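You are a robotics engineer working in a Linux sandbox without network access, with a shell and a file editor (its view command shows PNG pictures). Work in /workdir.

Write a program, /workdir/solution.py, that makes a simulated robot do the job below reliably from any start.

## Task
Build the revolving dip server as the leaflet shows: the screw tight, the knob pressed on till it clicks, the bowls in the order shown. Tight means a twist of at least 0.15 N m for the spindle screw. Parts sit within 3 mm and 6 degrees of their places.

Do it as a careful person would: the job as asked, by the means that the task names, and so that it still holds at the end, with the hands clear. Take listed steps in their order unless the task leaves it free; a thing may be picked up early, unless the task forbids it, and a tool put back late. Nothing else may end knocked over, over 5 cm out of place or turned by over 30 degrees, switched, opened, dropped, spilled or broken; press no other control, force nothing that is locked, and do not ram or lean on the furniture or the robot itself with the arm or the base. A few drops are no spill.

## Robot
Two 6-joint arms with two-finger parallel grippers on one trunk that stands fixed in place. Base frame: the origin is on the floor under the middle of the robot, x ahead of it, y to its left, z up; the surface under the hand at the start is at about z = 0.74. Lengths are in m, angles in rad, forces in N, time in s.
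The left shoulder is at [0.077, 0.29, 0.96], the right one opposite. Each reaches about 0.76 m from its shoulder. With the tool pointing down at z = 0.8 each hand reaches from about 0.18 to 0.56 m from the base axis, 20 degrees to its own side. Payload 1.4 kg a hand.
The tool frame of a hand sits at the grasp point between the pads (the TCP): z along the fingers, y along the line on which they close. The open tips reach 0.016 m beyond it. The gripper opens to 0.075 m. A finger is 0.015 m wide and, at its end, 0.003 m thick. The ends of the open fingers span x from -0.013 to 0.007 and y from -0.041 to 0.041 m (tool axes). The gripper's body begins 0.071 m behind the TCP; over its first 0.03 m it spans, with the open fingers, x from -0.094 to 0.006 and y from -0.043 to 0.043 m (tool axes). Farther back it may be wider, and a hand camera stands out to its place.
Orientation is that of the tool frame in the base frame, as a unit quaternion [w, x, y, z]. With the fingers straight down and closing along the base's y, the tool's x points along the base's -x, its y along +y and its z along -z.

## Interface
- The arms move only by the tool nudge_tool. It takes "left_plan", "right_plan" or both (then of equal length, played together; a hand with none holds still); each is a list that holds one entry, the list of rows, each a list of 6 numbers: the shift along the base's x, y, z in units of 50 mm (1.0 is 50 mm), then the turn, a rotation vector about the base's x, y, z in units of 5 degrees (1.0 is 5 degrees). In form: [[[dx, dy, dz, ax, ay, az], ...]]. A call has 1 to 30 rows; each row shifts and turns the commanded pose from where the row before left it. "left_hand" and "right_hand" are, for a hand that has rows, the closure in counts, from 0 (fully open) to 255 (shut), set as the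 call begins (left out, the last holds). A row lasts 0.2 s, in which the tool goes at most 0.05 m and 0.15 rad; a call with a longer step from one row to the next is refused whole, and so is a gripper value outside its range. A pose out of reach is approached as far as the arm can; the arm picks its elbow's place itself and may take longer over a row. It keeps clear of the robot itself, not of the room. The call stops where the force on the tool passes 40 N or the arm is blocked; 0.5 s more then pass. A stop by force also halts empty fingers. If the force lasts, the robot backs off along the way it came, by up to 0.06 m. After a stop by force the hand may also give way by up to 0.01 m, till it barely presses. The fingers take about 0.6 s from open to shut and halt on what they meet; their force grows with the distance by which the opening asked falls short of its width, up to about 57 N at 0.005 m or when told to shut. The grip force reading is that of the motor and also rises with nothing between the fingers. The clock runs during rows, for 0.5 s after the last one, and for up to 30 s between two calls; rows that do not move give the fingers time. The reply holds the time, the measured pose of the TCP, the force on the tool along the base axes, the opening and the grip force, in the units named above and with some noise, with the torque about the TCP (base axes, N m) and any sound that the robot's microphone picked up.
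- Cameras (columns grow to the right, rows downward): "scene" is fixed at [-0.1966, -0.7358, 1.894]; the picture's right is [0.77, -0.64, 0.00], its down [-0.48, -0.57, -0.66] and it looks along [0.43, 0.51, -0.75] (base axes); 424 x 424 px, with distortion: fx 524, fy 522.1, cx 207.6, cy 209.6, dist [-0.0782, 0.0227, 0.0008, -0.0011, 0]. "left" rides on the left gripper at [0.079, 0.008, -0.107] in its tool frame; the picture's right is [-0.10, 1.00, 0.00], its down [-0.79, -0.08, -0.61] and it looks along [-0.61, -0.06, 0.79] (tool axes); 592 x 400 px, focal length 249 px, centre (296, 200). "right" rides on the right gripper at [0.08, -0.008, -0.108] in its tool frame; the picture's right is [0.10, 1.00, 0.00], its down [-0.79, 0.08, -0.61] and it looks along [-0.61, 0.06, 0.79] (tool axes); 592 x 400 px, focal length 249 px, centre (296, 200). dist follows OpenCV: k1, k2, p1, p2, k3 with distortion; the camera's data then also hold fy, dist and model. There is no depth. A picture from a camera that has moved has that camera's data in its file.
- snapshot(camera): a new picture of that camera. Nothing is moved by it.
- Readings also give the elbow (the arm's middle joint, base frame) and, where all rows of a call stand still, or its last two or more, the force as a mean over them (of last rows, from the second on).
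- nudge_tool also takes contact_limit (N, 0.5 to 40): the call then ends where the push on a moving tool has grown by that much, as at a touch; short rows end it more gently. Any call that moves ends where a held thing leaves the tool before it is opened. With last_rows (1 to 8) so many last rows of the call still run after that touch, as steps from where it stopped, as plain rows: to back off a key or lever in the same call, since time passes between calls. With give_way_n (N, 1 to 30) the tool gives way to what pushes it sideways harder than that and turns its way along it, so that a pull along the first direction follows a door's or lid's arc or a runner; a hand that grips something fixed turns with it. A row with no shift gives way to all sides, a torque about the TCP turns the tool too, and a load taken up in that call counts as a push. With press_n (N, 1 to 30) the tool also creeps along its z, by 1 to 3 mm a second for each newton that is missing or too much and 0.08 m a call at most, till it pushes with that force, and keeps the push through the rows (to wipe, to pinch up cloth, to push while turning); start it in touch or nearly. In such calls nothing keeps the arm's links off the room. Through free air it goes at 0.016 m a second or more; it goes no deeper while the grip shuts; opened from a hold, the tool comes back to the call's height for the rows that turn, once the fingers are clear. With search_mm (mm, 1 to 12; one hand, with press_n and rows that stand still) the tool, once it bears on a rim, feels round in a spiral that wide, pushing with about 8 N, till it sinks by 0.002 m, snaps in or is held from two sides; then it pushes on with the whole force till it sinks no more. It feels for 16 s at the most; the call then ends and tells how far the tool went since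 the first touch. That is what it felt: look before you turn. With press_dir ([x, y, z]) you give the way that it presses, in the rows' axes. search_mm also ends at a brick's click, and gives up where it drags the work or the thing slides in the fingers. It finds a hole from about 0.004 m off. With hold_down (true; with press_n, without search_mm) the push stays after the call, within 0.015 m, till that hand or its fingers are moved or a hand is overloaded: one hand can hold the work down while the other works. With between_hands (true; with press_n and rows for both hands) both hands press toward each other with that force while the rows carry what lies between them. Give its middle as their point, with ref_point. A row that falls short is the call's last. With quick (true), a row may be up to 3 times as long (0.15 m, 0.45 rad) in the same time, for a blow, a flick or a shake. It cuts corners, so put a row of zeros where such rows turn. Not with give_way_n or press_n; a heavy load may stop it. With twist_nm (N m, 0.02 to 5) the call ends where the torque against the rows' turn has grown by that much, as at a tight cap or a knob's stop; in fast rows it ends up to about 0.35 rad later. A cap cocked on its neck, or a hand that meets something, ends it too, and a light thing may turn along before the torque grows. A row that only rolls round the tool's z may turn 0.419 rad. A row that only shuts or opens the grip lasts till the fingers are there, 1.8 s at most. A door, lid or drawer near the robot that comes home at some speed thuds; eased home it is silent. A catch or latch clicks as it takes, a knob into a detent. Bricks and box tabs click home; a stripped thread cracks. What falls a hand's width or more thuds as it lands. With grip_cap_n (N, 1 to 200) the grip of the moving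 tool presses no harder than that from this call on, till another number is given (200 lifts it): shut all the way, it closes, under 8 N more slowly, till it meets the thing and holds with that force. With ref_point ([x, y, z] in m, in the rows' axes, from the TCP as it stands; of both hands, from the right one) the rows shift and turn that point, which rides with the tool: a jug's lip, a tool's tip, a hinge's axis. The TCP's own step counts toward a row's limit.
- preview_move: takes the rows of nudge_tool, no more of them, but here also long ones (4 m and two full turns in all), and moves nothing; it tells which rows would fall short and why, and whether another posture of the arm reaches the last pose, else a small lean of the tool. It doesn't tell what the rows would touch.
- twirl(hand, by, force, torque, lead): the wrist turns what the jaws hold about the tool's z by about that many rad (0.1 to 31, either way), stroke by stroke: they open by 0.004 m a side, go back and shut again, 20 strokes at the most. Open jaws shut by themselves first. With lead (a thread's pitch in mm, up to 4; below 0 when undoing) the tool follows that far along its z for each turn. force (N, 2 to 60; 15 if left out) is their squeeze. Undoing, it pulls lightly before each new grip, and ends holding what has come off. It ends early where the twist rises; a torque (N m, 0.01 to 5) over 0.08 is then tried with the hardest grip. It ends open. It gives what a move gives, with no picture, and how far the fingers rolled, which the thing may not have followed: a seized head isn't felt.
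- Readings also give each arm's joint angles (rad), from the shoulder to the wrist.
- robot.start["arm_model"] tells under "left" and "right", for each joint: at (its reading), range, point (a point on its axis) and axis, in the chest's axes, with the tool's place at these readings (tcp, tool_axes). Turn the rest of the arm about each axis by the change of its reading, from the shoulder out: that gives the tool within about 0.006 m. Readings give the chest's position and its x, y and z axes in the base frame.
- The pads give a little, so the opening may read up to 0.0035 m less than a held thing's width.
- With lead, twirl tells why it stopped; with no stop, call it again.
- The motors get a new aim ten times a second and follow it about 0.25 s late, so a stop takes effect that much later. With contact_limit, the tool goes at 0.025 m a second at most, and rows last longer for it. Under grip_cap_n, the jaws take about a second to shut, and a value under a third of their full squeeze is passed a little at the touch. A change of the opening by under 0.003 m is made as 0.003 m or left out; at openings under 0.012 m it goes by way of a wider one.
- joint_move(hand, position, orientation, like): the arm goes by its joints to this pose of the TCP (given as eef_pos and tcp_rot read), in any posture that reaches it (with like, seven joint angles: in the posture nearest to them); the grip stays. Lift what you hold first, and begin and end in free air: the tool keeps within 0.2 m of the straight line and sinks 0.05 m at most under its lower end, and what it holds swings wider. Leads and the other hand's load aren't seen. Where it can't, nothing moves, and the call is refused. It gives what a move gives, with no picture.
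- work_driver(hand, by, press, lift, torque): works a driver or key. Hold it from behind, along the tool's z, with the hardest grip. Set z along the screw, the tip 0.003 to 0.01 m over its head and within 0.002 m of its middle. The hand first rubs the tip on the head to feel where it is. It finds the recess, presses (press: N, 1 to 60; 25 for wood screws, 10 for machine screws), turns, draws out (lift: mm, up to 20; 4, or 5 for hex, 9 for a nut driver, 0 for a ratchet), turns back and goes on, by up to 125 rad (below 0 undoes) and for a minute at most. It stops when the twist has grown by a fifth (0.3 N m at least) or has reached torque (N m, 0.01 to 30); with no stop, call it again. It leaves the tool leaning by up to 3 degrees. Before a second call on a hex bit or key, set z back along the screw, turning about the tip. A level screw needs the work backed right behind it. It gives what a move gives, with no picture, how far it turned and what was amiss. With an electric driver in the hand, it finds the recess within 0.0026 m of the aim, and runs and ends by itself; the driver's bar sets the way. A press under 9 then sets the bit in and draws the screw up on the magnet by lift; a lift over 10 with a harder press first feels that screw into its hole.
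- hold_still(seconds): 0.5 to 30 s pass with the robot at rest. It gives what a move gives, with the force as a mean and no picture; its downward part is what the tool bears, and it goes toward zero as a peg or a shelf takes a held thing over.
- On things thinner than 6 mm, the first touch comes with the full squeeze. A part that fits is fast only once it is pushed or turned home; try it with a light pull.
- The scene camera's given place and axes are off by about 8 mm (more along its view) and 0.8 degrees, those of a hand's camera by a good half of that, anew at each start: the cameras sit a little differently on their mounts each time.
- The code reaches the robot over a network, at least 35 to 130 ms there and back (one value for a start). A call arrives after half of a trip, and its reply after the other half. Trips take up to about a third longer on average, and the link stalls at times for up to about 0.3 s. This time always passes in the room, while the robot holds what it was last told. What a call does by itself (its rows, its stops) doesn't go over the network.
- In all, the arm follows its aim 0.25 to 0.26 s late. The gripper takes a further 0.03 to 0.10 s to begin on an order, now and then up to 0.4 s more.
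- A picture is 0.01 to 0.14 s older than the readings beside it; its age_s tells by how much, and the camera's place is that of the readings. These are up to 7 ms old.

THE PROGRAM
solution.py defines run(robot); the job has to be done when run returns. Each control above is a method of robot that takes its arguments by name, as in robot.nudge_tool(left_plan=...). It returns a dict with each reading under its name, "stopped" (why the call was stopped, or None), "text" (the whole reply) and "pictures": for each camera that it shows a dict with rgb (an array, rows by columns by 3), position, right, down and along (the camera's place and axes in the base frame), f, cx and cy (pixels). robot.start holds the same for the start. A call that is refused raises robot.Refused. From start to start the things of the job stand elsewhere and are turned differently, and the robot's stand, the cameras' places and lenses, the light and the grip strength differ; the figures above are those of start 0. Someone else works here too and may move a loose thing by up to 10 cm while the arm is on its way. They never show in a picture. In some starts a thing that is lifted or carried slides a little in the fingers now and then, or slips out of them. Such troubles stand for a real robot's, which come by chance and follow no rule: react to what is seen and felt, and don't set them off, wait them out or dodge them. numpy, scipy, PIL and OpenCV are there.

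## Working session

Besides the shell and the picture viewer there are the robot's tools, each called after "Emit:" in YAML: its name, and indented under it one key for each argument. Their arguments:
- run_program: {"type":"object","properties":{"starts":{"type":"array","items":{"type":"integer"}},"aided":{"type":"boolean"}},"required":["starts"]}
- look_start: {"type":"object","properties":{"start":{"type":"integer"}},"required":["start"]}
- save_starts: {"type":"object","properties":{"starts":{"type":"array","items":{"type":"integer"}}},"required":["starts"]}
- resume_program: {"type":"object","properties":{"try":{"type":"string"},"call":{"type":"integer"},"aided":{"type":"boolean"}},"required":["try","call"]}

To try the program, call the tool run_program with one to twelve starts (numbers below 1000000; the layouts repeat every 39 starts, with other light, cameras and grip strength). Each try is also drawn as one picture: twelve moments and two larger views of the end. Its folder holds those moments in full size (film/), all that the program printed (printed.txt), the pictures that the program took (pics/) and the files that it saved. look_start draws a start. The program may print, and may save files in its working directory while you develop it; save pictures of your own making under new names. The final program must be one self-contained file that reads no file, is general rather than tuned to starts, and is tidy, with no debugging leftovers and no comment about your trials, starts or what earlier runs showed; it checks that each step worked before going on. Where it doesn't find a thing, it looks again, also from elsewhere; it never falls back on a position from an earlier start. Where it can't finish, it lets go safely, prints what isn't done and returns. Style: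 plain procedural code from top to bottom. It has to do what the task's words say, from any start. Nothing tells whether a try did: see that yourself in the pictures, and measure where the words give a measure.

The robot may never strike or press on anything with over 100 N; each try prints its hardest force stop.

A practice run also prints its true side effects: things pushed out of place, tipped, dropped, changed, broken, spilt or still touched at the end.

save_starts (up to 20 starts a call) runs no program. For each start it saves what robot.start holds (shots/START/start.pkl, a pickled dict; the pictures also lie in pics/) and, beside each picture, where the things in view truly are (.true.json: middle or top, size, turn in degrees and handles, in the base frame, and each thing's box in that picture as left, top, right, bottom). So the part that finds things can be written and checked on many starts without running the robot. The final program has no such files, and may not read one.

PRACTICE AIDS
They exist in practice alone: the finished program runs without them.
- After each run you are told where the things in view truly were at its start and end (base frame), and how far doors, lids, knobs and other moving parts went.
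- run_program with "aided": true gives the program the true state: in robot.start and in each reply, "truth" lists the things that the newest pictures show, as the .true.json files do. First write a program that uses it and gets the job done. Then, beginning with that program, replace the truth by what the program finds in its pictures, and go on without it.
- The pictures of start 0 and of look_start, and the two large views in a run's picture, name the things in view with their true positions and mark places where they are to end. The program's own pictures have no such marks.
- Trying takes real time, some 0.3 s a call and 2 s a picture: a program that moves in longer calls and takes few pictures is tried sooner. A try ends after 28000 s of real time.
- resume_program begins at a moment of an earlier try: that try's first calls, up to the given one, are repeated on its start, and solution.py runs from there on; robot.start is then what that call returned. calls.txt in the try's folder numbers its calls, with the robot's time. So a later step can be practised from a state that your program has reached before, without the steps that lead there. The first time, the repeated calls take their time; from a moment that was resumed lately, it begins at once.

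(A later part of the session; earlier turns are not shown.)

```bash
cd /workdir && cat build.sh && wc -l src/*.py && cat src/a_arm.py src/b_move.py
```

```text
#!/bin/bash
# usage: build.sh x1  -> dev build
cat src/[a-h]_*.py src/dev.py src/$1.py > solution.py; python3 -c "import solution"
  160 src/a_arm.py
   51 src/b_move.py
  196 src/c_see.py
  175 src/d_cal.py
   39 src/dev.py
   43 src/dev0.py
   35 src/dev1.py
   34 src/kin.py
   13 src/x1.py
  746 total
"""Builds the revolving dip server: glides, bush, top, washer, screw, knob, bowls."""
from types import SimpleNamespace as Bag

import cv2
import numpy as np
from scipy.optimize import least_squares
from scipy.spatial.transform import Rotation

W = Bag()  # what the program knows about the robot and the table


class Unfinished(Exception):
    """A step could not be done."""


# ---------------------------------------------------------------- geometry

UP = np.array([0.0, 0.0, 1.0])
DOWN = np.diag([-1.0, 1.0, -1.0])
DEG = np.pi / 180
TABLE, MAT = 0.740, 0.749


def turn(vector):
    return cv2.Rodrigues(np.asarray(vector, float))[0]


def turn_vector(R):
    return Rotation.from_matrix(R).as_rotvec()


def rx(a):
    c, s = np.cos(a), np.sin(a)
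    return np.array([[1, 0, 0], [0, c, -s], [0, s, c]])


def ry(a):
    c, s = np.cos(a), np.sin(a)
    return np.array([[c, 0, s], [0, 1, 0], [-s, 0, c]])


def rz(a):
    c, s = np.cos(a), np.sin(a)
    return np.array([[c, -s, 0], [s, c, 0], [0, 0, 1]])


def norm(v):
    return float(np.linalg.norm(v))


def unit(v):
    return np.asarray(v, float) / max(norm(v), 1e-12)


def wrap(a, period=2 * np.pi):
    return (a + period / 2) % period - period / 2


def heading(a):
    return np.array([np.cos(a), np.sin(a), 0.0])


def at_height(p, z):
    return np.array([p[0], p[1], z])


def apart(p, q):
    return float(np.hypot(p[0] - q[0], p[1] - q[1]))


def attitude(yaw, tilt):
    """Tool axes with level jaws: the camera trails along yaw, the fingers lean forward by tilt."""
    return rz(yaw) @ ry(-tilt) @ DOWN


# ---------------------------------------------------------------- arm model

SIDE = {"left": 1, "right": -1}
UPPER, FORE, BEND, WRIST, HAND, ASIDE = 0.264, 0.2522, 0.2402, 0.074, 0.166, 0.0444
JOINT_LOW = np.array([-2.0, -1.3, 0.55, -1.38, -1.35, -1.88])
JOINT_HIGH = np.array([2.0, 1.9, 2.85, 1.39, 1.35, 1.88])


def shoulder(hand):
    return np.array([0.06, 0.3 * SIDE[hand], 0.96])


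def bearing(hand, p):
    d = p - shoulder(hand)
    return np.arctan2(d[1], d[0])


def forward(hand, q):
    """Tool pose at joint angles (yaw, shoulder, elbow, pitch, swing, roll)."""
    plane, fore = rz(q[0]), q[1] + q[2] - BEND
    pitch = plane @ ry(q[1] + q[2] + q[3] - np.pi)
    R = pitch @ rx(q[4]) @ rz(q[5]) @ DOWN
    wrist = [0.02 + UPPER * np.sin(q[1]) + FORE * np.sin(fore), 0, UPPER * np.cos(q[1]) + FORE * np.cos(fore)]
    return shoulder(hand) + plane @ wrist - WRIST * pitch[:, 2] + R @ [ASIDE, 0, HAND], R


def inverse(hand, p, R):
    """Joint angles for a tool pose; a stretched arm where the pose is too far."""
    w = p - R @ [ASIDE, 0, HAND] - shoulder(hand)
    yaw = np.arctan2(w[1], w[0])
    M = rz(-yaw) @ R @ DOWN
    pitch = np.arctan2(M[0, 2], M[2, 2])
    r, z = np.hypot(w[0], w[1]) - 0.02 + WRIST * np.sin(pitch), w[2] + WRIST * np.cos(pitch)
    elbow = np.arccos(np.clip((r * r + z * z - UPPER ** 2 - FORE ** 2) / (2 * UPPER * FORE), -1, 1))
    lift = np.arctan2(r, z) - np.arctan2(FORE * np.sin(elbow), UPPER + FORE * np.cos(elbow))
    return np.array([yaw, lift, elbow + BEND, pitch + np.pi - lift - elbow - BEND,
                     -np.arcsin(np.clip(M[1, 2], -1, 1)), np.arctan2(M[1, 0], M[1, 1])])


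def joint_error(q, model):
    """True less read joint angles: six offsets, and sag under the arm's weight."""
    pitch = np.sin(q[1] + q[2] + q[3] - np.pi)
    upper, fore = np.sin(q[1]) - 0.6, np.sin(q[1] + q[2] - BEND) - 0.9
    sag = model[6:10] * [upper + 0.5 * fore - 0.15 * pitch, fore - 0.3 * pitch, -pitch, -np.sin(q[4])]
    return model[:6] + np.r_[0, sag, 0]


def motor_angles(hand, p, R):
    """What the motors must read for the tool to be truly at this pose."""
    q = inverse(hand, p, R)
    return q - joint_error(q, W.arm[hand].model)


def slack(hand, p, R):
    """How far the nearest joint is from its limit at this pose; below zero it is out of reach."""
    q = inverse(hand, p, R)
    motors = q - joint_error(q, W.arm[hand].model)
    return min((motors - JOINT_LOW).min(), (JOINT_HIGH - motors).min(), q[2] - JOINT_LOW[2])


def read_angles(hand):
    a, s = W.reply[hand + "_joint angles"], SIDE[hand]
    return np.array([-s * a[0], a[1], a[3], a[4], s * (a[5] - np.pi / 2), s * a[6]])


def read_pose(hand):
    w, x, y, z = W.reply[hand + "_tcp_rot"]
    return np.array(W.reply[hand + "_eef_pos"]), Rotation.from_quat([x, y, z, w]).as_matrix()


def corrected(hand, q, p, R, model):
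    """Carries a pose that was read at joint angles q over to where it truly is."""
    p0, R0 = forward(hand, q)
    p1, R1 = forward(hand, q + joint_error(q, model))
    return p1 + R1 @ R0.T @ (p - p0), R1 @ R0.T @ R


def tool_pose(hand):
    return corrected(hand, read_angles(hand), *read_pose(hand), W.arm[hand].model)


def opening(hand):
    return W.reply[hand + "_grip_width"]


# ---------------------------------------------------------------- motion

def send(hand, rows, width=None, **options):
    """One nudge_tool call; rows are shifts in m and turns in rad."""
    options[hand + "_plan"] = [[[float(v) for v in np.r_[r[:3] / 0.05, r[3:] / (5 * DEG)]] for r in rows]]
    if width is not None:
        options[hand + "_hand"] = int(round(255 * (1 - np.clip(width / 0.075, 0, 1))))
    W.reply = W.robot.nudge_tool(**options)
    arm = W.arm[hand]
    if W.reply["stopped"] or "out of reach" in W.reply["text"] or "press_n" in options:
        arm.command = read_pose(hand)
    else:
        for r in rows:
            arm.command = arm.command[0] + r[:3], turn(r[3:]) @ arm.command[1]
    return W.reply


def still(count):
    return [np.zeros(6)] * count


def rows_to(start, goal, pace):
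    shift, spin = goal[0] - start[0], turn_vector(goal[1] @ start[1].T)
    count = int(max(1, np.ceil(norm(shift) / pace), np.ceil(norm(spin) / min(0.12, 4 * pace))))
    return [np.r_[shift, spin] / count] * count


def slide(hand, p, R, pace=0.02, **options):
    """Moves the tool along a straight line to a true pose."""
    rows = rows_to(W.arm[hand].command, forward(hand, motor_angles(hand, p, R)), pace)
    for i in range(0, len(rows), 30):
        if send(hand, rows[i:i + 30], **options)["stopped"]:
            break
    return W.reply


def swing(hand, p, R):
    """Moves the tool by the arm's joints to a true pose, through free air."""
    q, s = motor_angles(hand, p, R), SIDE[hand]
    goal = forward(hand, q)
    W.reply = W.robot.joint_move(
        hand=hand, position=goal[0].tolist(), orientation=np.roll(Rotation.from_matrix(goal[1]).as_quat(), 1).tolist(),
        like=[float(v) for v in (-s * q[0], q[1], 0, q[2], q[3], s * q[4] + np.pi / 2, s * q[5])])
    W.arm[hand].command = read_pose(hand) if W.reply["stopped"] else goal
    return W.reply


def park(hand):
    swing(hand, np.array([0.27, 0.37 * SIDE[hand], 0.96]), attitude(0, 5 * DEG))
```

```bash
cd /workdir && cat src/c_see.py src/d_cal.py src/dev.py src/x1.py off.py
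```

```text
# ---------------------------------------------------------------- pictures and outlines

FINGER = np.array([[-55.1, 2.6, -39.5], [-17.1, 0.1, 3.0], [-4.8, 0, 15.9], [5.8, 0, 15.7], [5.8, 2.6, 15.7],
                   [5.6, 7.5, -10.7], [5.5, 21.5, -43.5]]) / 1000
FINGER_ROOT = np.array([[6, 30, -62], [6, 0, -66], [-75, 0, -66]]) / 1000


def place_camera(view, model):
    """True pose of the camera in a view; the model's last six numbers are its mount's error."""
    p, R = corrected(view.hand, view.q, *view.tool, model)
    return p + R @ (view.mount[0] + model[10:13]), R @ turn(model[13:16]) @ view.mount[1]


def look(hand):
    """Takes a picture with a hand's camera."""
    send(hand, still(1))
    picture = W.robot.snapshot(camera=hand)["pictures"][hand]
    p, R = read_pose(hand)
    axes = np.array([picture["right"], picture["down"], picture["along"]]).T
    view = Bag(hand=hand, q=read_angles(hand), tool=(p, R), width=opening(hand), rgb=picture["rgb"], f=picture["f"],
               mount=(R.T @ (picture["position"] - p), R.T @ axes),
               centre=np.array([picture["cx"] - 0.5, picture["cy"] - 0.5]))
    develop(view)
    return view


def develop(view):
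    """Adds to a view its true camera pose, a smoothed picture and the mask of the hand's own parts."""
    model = W.arm[view.hand].model
    view.eye = place_camera(view, model)
    view.grip = corrected(view.hand, view.q, *view.tool, model)
    view.image = cv2.GaussianBlur(np.sqrt(view.rgb.astype(np.float32) / 255), (0, 0), 0.6)
    view.hidden = np.zeros(view.rgb.shape[:2], np.uint8)
    view.hidden[275:] = 1
    for side in (-1, 1):
        points = (np.vstack([FINGER, FINGER_ROOT]) + [0, view.width / 2, 0]) * [1, side, 1]
        uv = project(view, view.grip[0] + points @ view.grip[1].T)
        for part in (uv[[0, 1, 2, 3, 4, 5, 8, 9]], uv[[0, 5, 6, 7, 8, 9]]):
            cv2.fillConvexPoly(view.hidden, cv2.convexHull(np.round(part).astype(np.int32)), 1)
    view.hidden = cv2.dilate(view.hidden, np.ones((7, 7), np.uint8))


def project(view, points, eye=None):
    p, R = view.eye if eye is None else eye
    d = (points - p) @ R
    return view.centre + view.f * d[..., :2] / np.maximum(d[..., 2:], 1e-3)


def on_plane(view, uv, z):
    """Where the rays of pixels meet a level plane."""
    xy = (np.asarray(uv, float) - view.centre) / view.f
    ray = np.concatenate([xy, np.ones_like(xy[..., :1])], -1) @ view.eye[1].T
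    return view.eye[0] + ray * (z - view.eye[0][2]) / np.minimum(ray[..., 2:], -1e-3)


def sample(image, uv, method=cv2.INTER_LINEAR):
    grid = np.clip(uv, -9, 999).astype(np.float32).reshape(-1, uv.shape[-2], 2)
    out = cv2.remap(image, grid, None, method, borderMode=cv2.BORDER_REPLICATE)
    return out.reshape(uv.shape[:-1] + image.shape[2:])


def visible(view, uv):
    height, width = view.hidden.shape
    inside = (uv[..., 0] > 2) & (uv[..., 0] < width - 3) & (uv[..., 1] > 2) & (uv[..., 1] < height - 3)
    return inside & (sample(view.hidden, uv, cv2.INTER_NEAREST) == 0)


def find_edges(image, uv, normal, polarity, reach):
    """Offset along each normal, in pixels, of the best edge nearby, and its strength."""
    s = np.arange(-reach - 1, reach + 1.01, 0.5)
    line = sample(image, uv[:, None] + s[:, None] * normal[:, None], cv2.INTER_CUBIC)
    step = line[:, 2:] - line[:, :-2]
    strength = np.linalg.norm(step, axis=2) * (step.sum(2) * polarity[:, None] >= 0)
    s, row = s[1:-1], np.arange(len(uv))
    k = np.argmax((strength * np.exp(-0.5 * (s / reach) ** 2))[:, 1:-1], 1) + 1
    a, b, c = strength[row, k - 1], strength[row, k], strength[row, k + 1]
    return s[k] + 0.5 * np.clip(0.5 * (a - c) / np.minimum(a - 2 * b + c, -1e-9), -1, 1), b


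def circle(radius, z, count=36, x=0.0, y=0.0):
    a = (np.arange(count) + 0.5) * 2 * np.pi / count
    return np.c_[x + radius * np.cos(a), y + radius * np.sin(a), np.full(count, z)]


def silhouette(view, profile, pose):
    """Corners of the outline of a convex turned body, given as (radius, height) pairs."""
    points = pose[0] + np.vstack([circle(r, z, 48) for r, z in profile]) @ pose[1].T
    return points[cv2.convexHull(project(view, points).astype(np.float32), returnPoints=False)[:, 0]]


def covered(uv, corners):
    """Which pixels lie inside a convex outline, or within a pixel of it."""
    along = np.roll(corners, -1, 0) - corners
    normal = np.c_[along[:, 1], -along[:, 0]] / np.maximum(np.linalg.norm(along, axis=1), 1e-9)[:, None]
    return (np.einsum("ijk,jk->ij", uv[:, None] - corners, normal) < 1).all(1)


def outline(view, shape, pose):
    """Points on the edges that a part shows at a pose, their normals in the picture, and their polarity.

    A shape has bodies (convex profiles, the foremost first) and rings (x, y, radius, z, polarity, behind):
    circles on faces that look along its axis, which the bodies hide if behind is set.
    """
    corners = [silhouette(view, profile, pose) for profile in shape.bodies]
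    hulls = [project(view, c) for c in corners]
    points, tangents, signs = [np.zeros((0, 3))], [np.zeros((0, 3))], [np.zeros(0)]
    for i, (c, hull) in enumerate(zip(corners, hulls)):
        length = np.r_[0, np.cumsum(np.linalg.norm(np.roll(hull, -1, 0) - hull, axis=1))]
        s = np.linspace(0, length[-1], int(np.clip(length[-1] / 2.5, 16, 130)), endpoint=False)
        k = np.searchsorted(length, s, "right") - 1
        along = (np.roll(c, -1, 0) - c)[k]
        p = c[k] + along * ((s - length[k]) / (length[k + 1] - length[k]))[:, None]
        keep = np.ones(len(p), bool)
        for other in hulls[:i] + hulls[i + 1:]:
            keep &= ~covered(project(view, p), other)
        points.append(p[keep]), tangents.append(along[keep]), signs.append(np.full(keep.sum(), shape.polarity))
    for x, y, radius, z, polarity, behind in shape.rings:
        if (view.eye[0] - pose[0]) @ pose[1][:, 2] < z + 0.01:
            continue
        p = pose[0] + circle(radius, z, int(np.clip(radius * 2400, 14, 120)), x, y) @ pose[1].T
        keep = np.ones(len(p), bool)
        for hull in hulls if behind else []:
            keep &= ~covered(project(view, p), hull)
        along = np.roll(p, 1, 0) - np.roll(p, -1, 0)
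        points.append(p[keep]), tangents.append(along[keep]), signs.append(np.full(keep.sum(), polarity))
    points, tangents = np.vstack(points), np.vstack(tangents)
    uv = project(view, points)
    t = project(view, points + 0.01 * tangents) - uv
    normal = np.c_[t[:, 1], -t[:, 0]] / np.maximum(np.linalg.norm(t, axis=1), 1e-9)[:, None]
    keep = visible(view, uv) if len(uv) else np.zeros(0, bool)
    return points[keep], normal[keep], np.concatenate(signs)[keep]


def edge_jacobian(view, points, normal, pivot):
    """Pixels along the normals for each m of shift and each rad of turn about the pivot."""
    d = (points - view.eye[0]) @ view.eye[1]
    pull = np.c_[normal, -(normal * d[:, :2]).sum(1) / d[:, 2]] * view.f / d[:, 2:] @ view.eye[1].T
    return np.c_[pull, np.cross(points - pivot, pull)]


def fit(view, shape, pose, doubt, reaches=(4, 3, 2, 2, 1.5)):
    """Moves a part's outline onto the picture's edges. Doubt: how far the given pose may be off, by axis."""
    p, R = pose
    prior = 1 / np.asarray(doubt, float) ** 2
    for reach in reaches:
        points, normal, polarity = outline(view, shape, (p, R))
        if len(points) < 10:
            return Bag(p=pose[0], R=pose[1], score=0.0, count=0, spread=np.asarray(doubt, float))
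        offset, strength = find_edges(view.image, project(view, points), normal, polarity, reach)
        J = edge_jacobian(view, points, normal, p)
        moved, step = np.r_[p - pose[0], turn_vector(R @ pose[1].T)], np.zeros(6)
        for scale in (reach, reach / 2, reach / 4, reach / 5):
            weight = np.clip(strength / 0.04, 0, 1) / (1 + ((offset - J @ step) / scale) ** 2) / (0.4 * reach) ** 2
            H = (J.T * weight) @ J + np.diag(prior)
            step = np.linalg.solve(H, (J.T * weight) @ offset - prior * moved)
        p, R = p + step[:3], turn(step[3:]) @ R
    agree = (abs(offset - J @ step) < 0.7) & (strength > 0.015)
    return Bag(p=p, R=R, score=float(agree.mean()), count=int(agree.sum()), spread=np.sqrt(np.diag(np.linalg.inv(H))))


def edge_match(view, shape, pose, shifts):
    """For each shift of a part, how well its outline lies on edges of the picture."""
    points, normal, polarity = outline(view, shape, pose)
    if len(points) < 10:
        return np.zeros(len(shifts))
    image = cv2.GaussianBlur(view.image, (0, 0), 1.0)
    uv = project(view, points + shifts[:, None])
    step = sample(image, uv + normal) - sample(image, uv - normal)
    strength = np.linalg.norm(step, axis=2) * (step.sum(2) * polarity >= 0)
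    return (np.sqrt(np.minimum(strength, 0.15)) * visible(view, uv)).mean(1)


def lattice(span, pitch, heights=(0.0,)):
    s = np.arange(-span, span + pitch / 2, pitch)
    return np.stack(np.meshgrid(s, s, heights), -1).reshape(-1, 3)


def plan_view(view, xs, ys, z):
    """The picture laid out on a level grid, and where on it the camera sees."""
    grid = np.stack(np.broadcast_arrays(xs[:, None], ys[None, :], z), -1)
    uv = project(view, grid)
    steep = np.linalg.norm(grid - view.eye[0], axis=2) < 2.3 * (view.eye[0][2] - z)
    return sample(view.rgb, uv).astype(np.float32) + 4, visible(view, uv) & steep


def disc(radius, inner=-1.0):
    s = np.arange(-int(radius), int(radius) + 1)
    r = np.hypot(s[:, None], s)
    mask = ((r <= radius) & (r > inner)).astype(np.float32)
    return mask / mask.sum()


def average(values, kernel):
    return cv2.filter2D(values.astype(np.float32), -1, kernel, borderType=cv2.BORDER_CONSTANT)


# ---------------------------------------------------------------- calibration on the server base

BASE_FACE, SPINDLE_TOP = 0.021, 0.064
POCKETS = [0.070 * heading(k * np.pi / 3) for k in range(6)]
BASE_RIM = Bag(bodies=[[(0.1, 0.0), (0.1, BASE_FACE)]], rings=[], polarity=1)
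BASE_POCKETS = Bag(bodies=[], rings=[(p[0], p[1], 0.0112, BASE_FACE, 1, False) for p in POCKETS], polarity=1)
BASE = Bag(bodies=BASE_RIM.bodies, rings=BASE_POCKETS.rings + [(0, 0, 0.0068, SPINDLE_TOP, -1, False)], polarity=1)
MODEL_MEAN = np.zeros(16)
MODEL_DOUBT = np.array([15, 40, 50, 60, 25, 35, 15, 15, 12, 8, 4, 3, 4.5, 5, 5, 5]) / 1000


def calibrate_mount(hand, view):
    """Finds how the camera sits on the hand from the outline of the open fingers."""
    points, tangents = [], []
    for side in (-1, 1):
        corners = (FINGER + [0, view.width / 2, 0]) * [1, side, 1]
        for a, b, count in zip(corners, corners[1:], (16, 6, 5, 2, 14, 14)):
            points += [a + (b - a) * (i + 0.5) / count for i in range(count)]
            tangents += [side * 1e-4 * unit(b - a)] * count
    points, tangents = np.array(points), np.array(tangents)

    def seen(x):
        eye = view.mount[0] + x[:3], turn(x[3:]) @ view.mount[1]
        uv = project(view, points, eye)
        t = project(view, points + tangents, eye) - uv
        return uv, np.c_[t[:, 1], -t[:, 0]] / np.linalg.norm(t, axis=1)[:, None]

    shifts = lattice(0.012, 0.001, np.arange(-0.012, 0.0121, 0.002))
    uv, normal = project(view, points - shifts[:, None], view.mount), seen(np.zeros(6))[1]
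    light = cv2.GaussianBlur(np.log(view.image.sum(2) + 0.1), (0, 0), 1.5)
    contrast = np.clip(sample(light, uv + normal) - sample(light, uv - normal), -0.25, 0.25)
    x = np.r_[shifts[contrast.sum(1).argmax()], 0, 0, 0]
    for reach in (4, 3, 2, 2):
        uv, normal = seen(x)
        offset, strength = find_edges(view.image, uv, normal, np.ones(len(uv)), reach)
        goal, weight = uv + offset[:, None] * normal, np.clip(strength / 0.1, 0, 1) / 0.4
        result = least_squares(lambda x: np.r_[((seen(x)[0] - goal) * normal).sum(1) * weight, x / MODEL_DOUBT[10:]],
                               x, loss="soft_l1", x_scale=1e-3)
        x = result.x
    if np.mean((abs(offset) < 0.7) & (strength > 0.04)) < 0.7:
        return False
    arm = W.arm[hand]
    arm.mount, arm.mount_weight = x, np.linalg.cholesky(result.jac.T @ result.jac).T
    arm.model[10:] = x
    develop(view)
    return True


def spot_base(view):
    """Rough place of the dark round base in a picture, or None."""
    xs, ys = np.arange(0.1, 0.85, 0.004), np.arange(-0.4, 0.5, 0.004)
    rgb, seen = plan_view(view, xs, ys, TABLE + BASE_FACE)
    if seen.sum() < 500:
        return None
    light = rgb.sum(2)
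    brown = (light < 0.68 * np.percentile(light[seen], 80)) & (rgb[..., 0] > 1.1 * rgb[..., 1]) & seen
    core, collar = disc(22), disc(33, 28)
    share = average(seen, core)
    match = average(brown, core) / (share + 0.1) - average(brown, collar) / (average(seen, collar) + 0.1)
    i, j = np.unravel_index(np.argmax(match), match.shape)
    return np.array([xs[i], ys[j], TABLE]) if match[i, j] > 0.55 else None


def fit_base(view, p, span=0.03):
    """Full pose of the empty base as this picture has it, or None."""
    shifts = lattice(span, 0.002, span * np.array([-0.7, -0.35, 0, 0.35, 0.7]))
    p = p + shifts[edge_match(view, BASE_RIM, (p, np.eye(3)), shifts).argmax()]
    rim = fit(view, BASE_RIM, (p, np.eye(3)), [0.02] * 3 + [span, span, 1e-3], (8, 6, 4, 3))
    shifts, yaws = lattice(0.006, 0.0015), np.arange(0, 60, 2) * DEG
    match = np.array([edge_match(view, BASE_POCKETS, (rim.p, rim.R @ rz(a)), shifts) for a in yaws])
    i, j = np.unravel_index(match.argmax(), match.shape)
    found = fit(view, BASE, (rim.p + shifts[j] / 2, rim.R @ rz(yaws[i])), [0.02] * 3 + [0.1] * 3, (6, 4, 3, 2, 2, 1.5))
    return found if found.score > 0.6 and found.count > 130 else None


def update_models():
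    """Fits both arms' errors and the base's places to all sightings of the base."""
    def misfit(x):
        models = {"left": x[:16], "right": x[16:32]}
        out = []
        for view, p, R, place in W.sightings:
            eye = place_camera(view, models[view.hand])
            bx, by, yaw = x[32 + 3 * place:35 + 3 * place]
            spin = turn_vector(eye[1] @ R @ rz(-yaw - np.pi / 3 * np.round(
                (np.arctan2(*(eye[1] @ R)[1::-1, 0]) - yaw) / (np.pi / 3))))
            out += [(eye[0] + eye[1] @ p - [bx, by, TABLE]) / 0.001, spin / 0.004]
        for hand, model in models.items():
            arm = W.arm[hand]
            out += [(model - MODEL_MEAN)[:10] / MODEL_DOUBT[:10], arm.mount_weight @ (model[10:] - arm.mount)]
        return np.concatenate(out)

    start = np.r_[W.arm["left"].model, W.arm["right"].model, np.ravel(W.places)]
    x = least_squares(misfit, start, x_scale=0.01, max_nfev=12).x
    W.arm["left"].model, W.arm["right"].model, W.places = x[:16], x[16:32], list(x[32:].reshape(-1, 3))
    W.base, W.base_yaw = at_height(W.places[-1], TABLE), W.places[-1][2]


def add_sighting(view, found):
    p, R = view.eye
    W.sightings.append((view, R.T @ (found.p - p), R.T @ found.R, len(W.places) - 1))
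    update_models()


def viewpoint(target, distance, yaw, tilt):
    """Tool pose that shows a point in the clear part of the picture, above the fingers."""
    R = attitude(yaw, tilt)
    return target - R @ (distance * np.array([-0.35, 0, 0.937]) + [0.079, 0, -0.107]), R


def overlook(hand, target, distance, veer=0.0, least_tilt=0.0):
    """Takes a picture of a point from as steeply above as the arm can, high over all things."""
    for back in (0, 0.03, 0.06, 0.1, 0.15, 0.2):
        aim = target - back * heading(bearing(hand, target))
        for tilt in np.arange(least_tilt, 36 * DEG, 5 * DEG):
            p, R = viewpoint(aim, distance, bearing(hand, target) + veer, tilt)
            p[2] = max(p[2], 0.89)
            if slack(hand, p, R) > 0 and p[0] > 0.17 and p[0] - 0.1 * R[0, 2] + 0.08 * R[0, 0] > 0.12:
                swing(hand, p, R)
                return look(hand)
    return None


def find_base():
    """Looks about with each hand in turn till the base is seen whole."""
    for x, y in ((0.46, 0.05), (0.58, 0.05), (0.36, 0.05), (0.5, 0.2), (0.5, -0.1)):
        for hand in SIDE:
            target = np.array([x, y, TABLE])
            for _ in range(2):
                view = overlook(hand, target, 0.3)
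                target = spot_base(view) if view else None
                found = fit_base(view, target) if target is not None else None
                if found:
                    W.places.append(np.r_[found.p[:2], np.arctan2(found.R[1, 0], found.R[0, 0])])
                    add_sighting(view, found)
                    return hand
                if target is None:
                    break
            park(hand)
    raise Unfinished("the server base was not found")


def calibrate_arm(hand, stations):
    """Looks at the base from several sides to learn where the hand truly is."""
    good = 0
    for distance, veer, tilt in stations:
        view = overlook(hand, W.base + 0.02 * UP, distance, veer * DEG, tilt * DEG)
        if view is None:
            continue
        known = sum(s[0].hand == hand for s in W.sightings) > 1
        guess = W.base if known else spot_base(view)
        found = fit_base(view, guess, 0.016 if known else 0.03) if guess is not None else None
        if found:
            add_sighting(view, found)
            good += 1
    if good < 2:
        raise Unfinished(f"the {hand} arm could not be calibrated on the base")


def begin(robot):
    """Parks both hands and calibrates their cameras."""
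    W.robot, W.reply, W.sightings, W.places = robot, robot.start, [], []
    W.arm = {hand: Bag(command=read_pose(hand), model=MODEL_MEAN.copy(), mount=np.zeros(6),
                       mount_weight=np.diag(1 / MODEL_DOUBT[10:])) for hand in SIDE}
    for hand in SIDE:
        park(hand)
    for hand in SIDE:
        for x in (0.42, 0.5, 0.36):
            view = overlook(hand, np.array([x, 0.3 * SIDE[hand], TABLE]), 0.3)
            if view and calibrate_mount(hand, view):
                break
        else:
            raise Unfinished(f"the {hand} fingers were not made out")
        park(hand)


# ---- development logging
import pickle, time, traceback
LOG = []
NOTES = []
def note(*a):
    with np.printoptions(precision=4, suppress=True, linewidth=200):
        NOTES.append('[%d] ' % getattr(W.robot, 'n', 0) + ' '.join(('%.4f' % x) if isinstance(x, float) else str(x) for x in a))
def extra(r): return [x for x in r['text'].split('\n') if not x.startswith(('left_','right_','t:','chest','right joints','left joints'))]
class Spy:
    def __init__(s, robot): s.r = robot; s.start = robot.start; s.Refused = robot.Refused; s.n = 0; s.truth = robot.start.get('truth')
    def __getattr__(s, name):
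        def call(**k):
            r = getattr(s.r, name)(**k); s.n += 1
            if r.get('truth'): s.truth = r['truth']
            LOG.append(dict(n=s.n, call=name, args=k, r={a: b for a, b in r.items() if a not in ('pictures', 'text')}, extra=extra(r)))
            if name != 'snapshot' and (extra(r) or r['stopped']): note(name, r['stopped'], extra(r))
            return r
        return call
VIEWS = []
_look = look
def look(hand):
    v = _look(hand)
    d = {k: getattr(v, k) for k in ('hand', 'q', 'tool', 'width', 'f', 'mount', 'centre')}
    d.update(n=W.robot.n, model=W.arm[hand].model.copy(), truth=W.robot.truth, tag=getattr(W, 'tag', ''), held=getattr(W.arm[hand], 'held', None))
    VIEWS.append(d); v.n = W.robot.n
    return v
def true(name): return [t for t in W.robot.truth if name in t['name']]
def dev_run(robot, job):
    t0 = time.time()
    try:
        job(Spy(robot))
    except Exception:
        note(traceback.format_exc()); print(traceback.format_exc()[-900:])
    finally:
        note('real time', time.time() - t0)
        open('notes.txt', 'w').write('\n'.join(NOTES) + '\n')
        pickle.dump(dict(log=LOG, views=VIEWS, truth0=robot.start.get('truth'), models={h: W.arm[h].model for h in SIDE},
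                         sightings=[(v.n, p, R, k) for v, p, R, k in getattr(W, 'sightings', [])],
                         mounts={h: (W.arm[h].mount, W.arm[h].mount_weight) for h in SIDE}), open('log.pkl', 'wb'))
def job(robot):
    W.tag = 'begin'; begin(robot)
    for h in SIDE: note(h, W.arm[h].mount * 1e3)
    W.tag = 'find'; first = find_base(); note(first, W.base, true('base'))
    for h in (first, [k for k in SIDE if k != first][0]):
        W.tag = 'cal'
        calibrate_arm(h, [(.25, 0, 0), (.22, 60, 0), (.22, -60, 0), (.24, 0, 30), (.22, 85, 20), (.22, -85, 20), (.3, 30, 15), (.2, -30, 10)])
        note(h, W.base, W.arm[h].model * 1e3)
        W.tag = 'survey'
        for dx, dy in ((-.09, .25), (.1, .25), (.1, .42), (-.09, .42)):
            overlook(h, W.base + [dx, dy * SIDE[h], 0], .28, -bearing(h, W.base + [dx, dy * SIDE[h], 0]) * .7)
        park(h)
def run(robot): dev_run(robot, job)
import glob,pickle,os,sys
for _f in sorted(glob.glob('/workdir/src/[a-h]_*.py')): exec(compile(open(_f).read(),_f,'exec'))
from mont import mont
np.set_printoptions(precision=4,suppress=True,linewidth=190)
def load(run):
    run=glob.glob(f'/workdir/runs/{run}')[0]
    D=pickle.load(open(run+'/log.pkl','rb')); D['run']=run
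    W.arm={h:Bag(model=D['models'][h],mount=D['mounts'][h][0],mount_weight=D['mounts'][h][1],held=None) for h in SIDE}
    return D
def getview(D,d,model=None):
    v=Bag(**d); v.rgb=cv2.imread(f"{D['run']}/pics/{d['n']+D.get('shift',0):03d}_{d['hand']}.png")[...,::-1].copy()
    W.arm[v.hand].model=D['models'][v.hand] if model is None else model
    develop(v); return v
def draw(v,items,s=2,box=None,col=(0,255,0)):
    im=np.ascontiguousarray(v.rgb[...,::-1]); x0=y0=0
    if box is not None:
        x0,y0=max(0,int(box[0])),max(0,int(box[1])); im=im[y0:int(box[3]),x0:int(box[2])]
    im=cv2.resize(im,None,fx=s,fy=s,interpolation=cv2.INTER_CUBIC)
    for shape,pose in items:
        P=outline(v,shape,pose)[0]
        for u in project(v,P): cv2.circle(im,tuple(np.round((u-[x0,y0]+.5)*s-.5).astype(int).tolist()),0 if s<3 else 1,col,-1)
    return im
```

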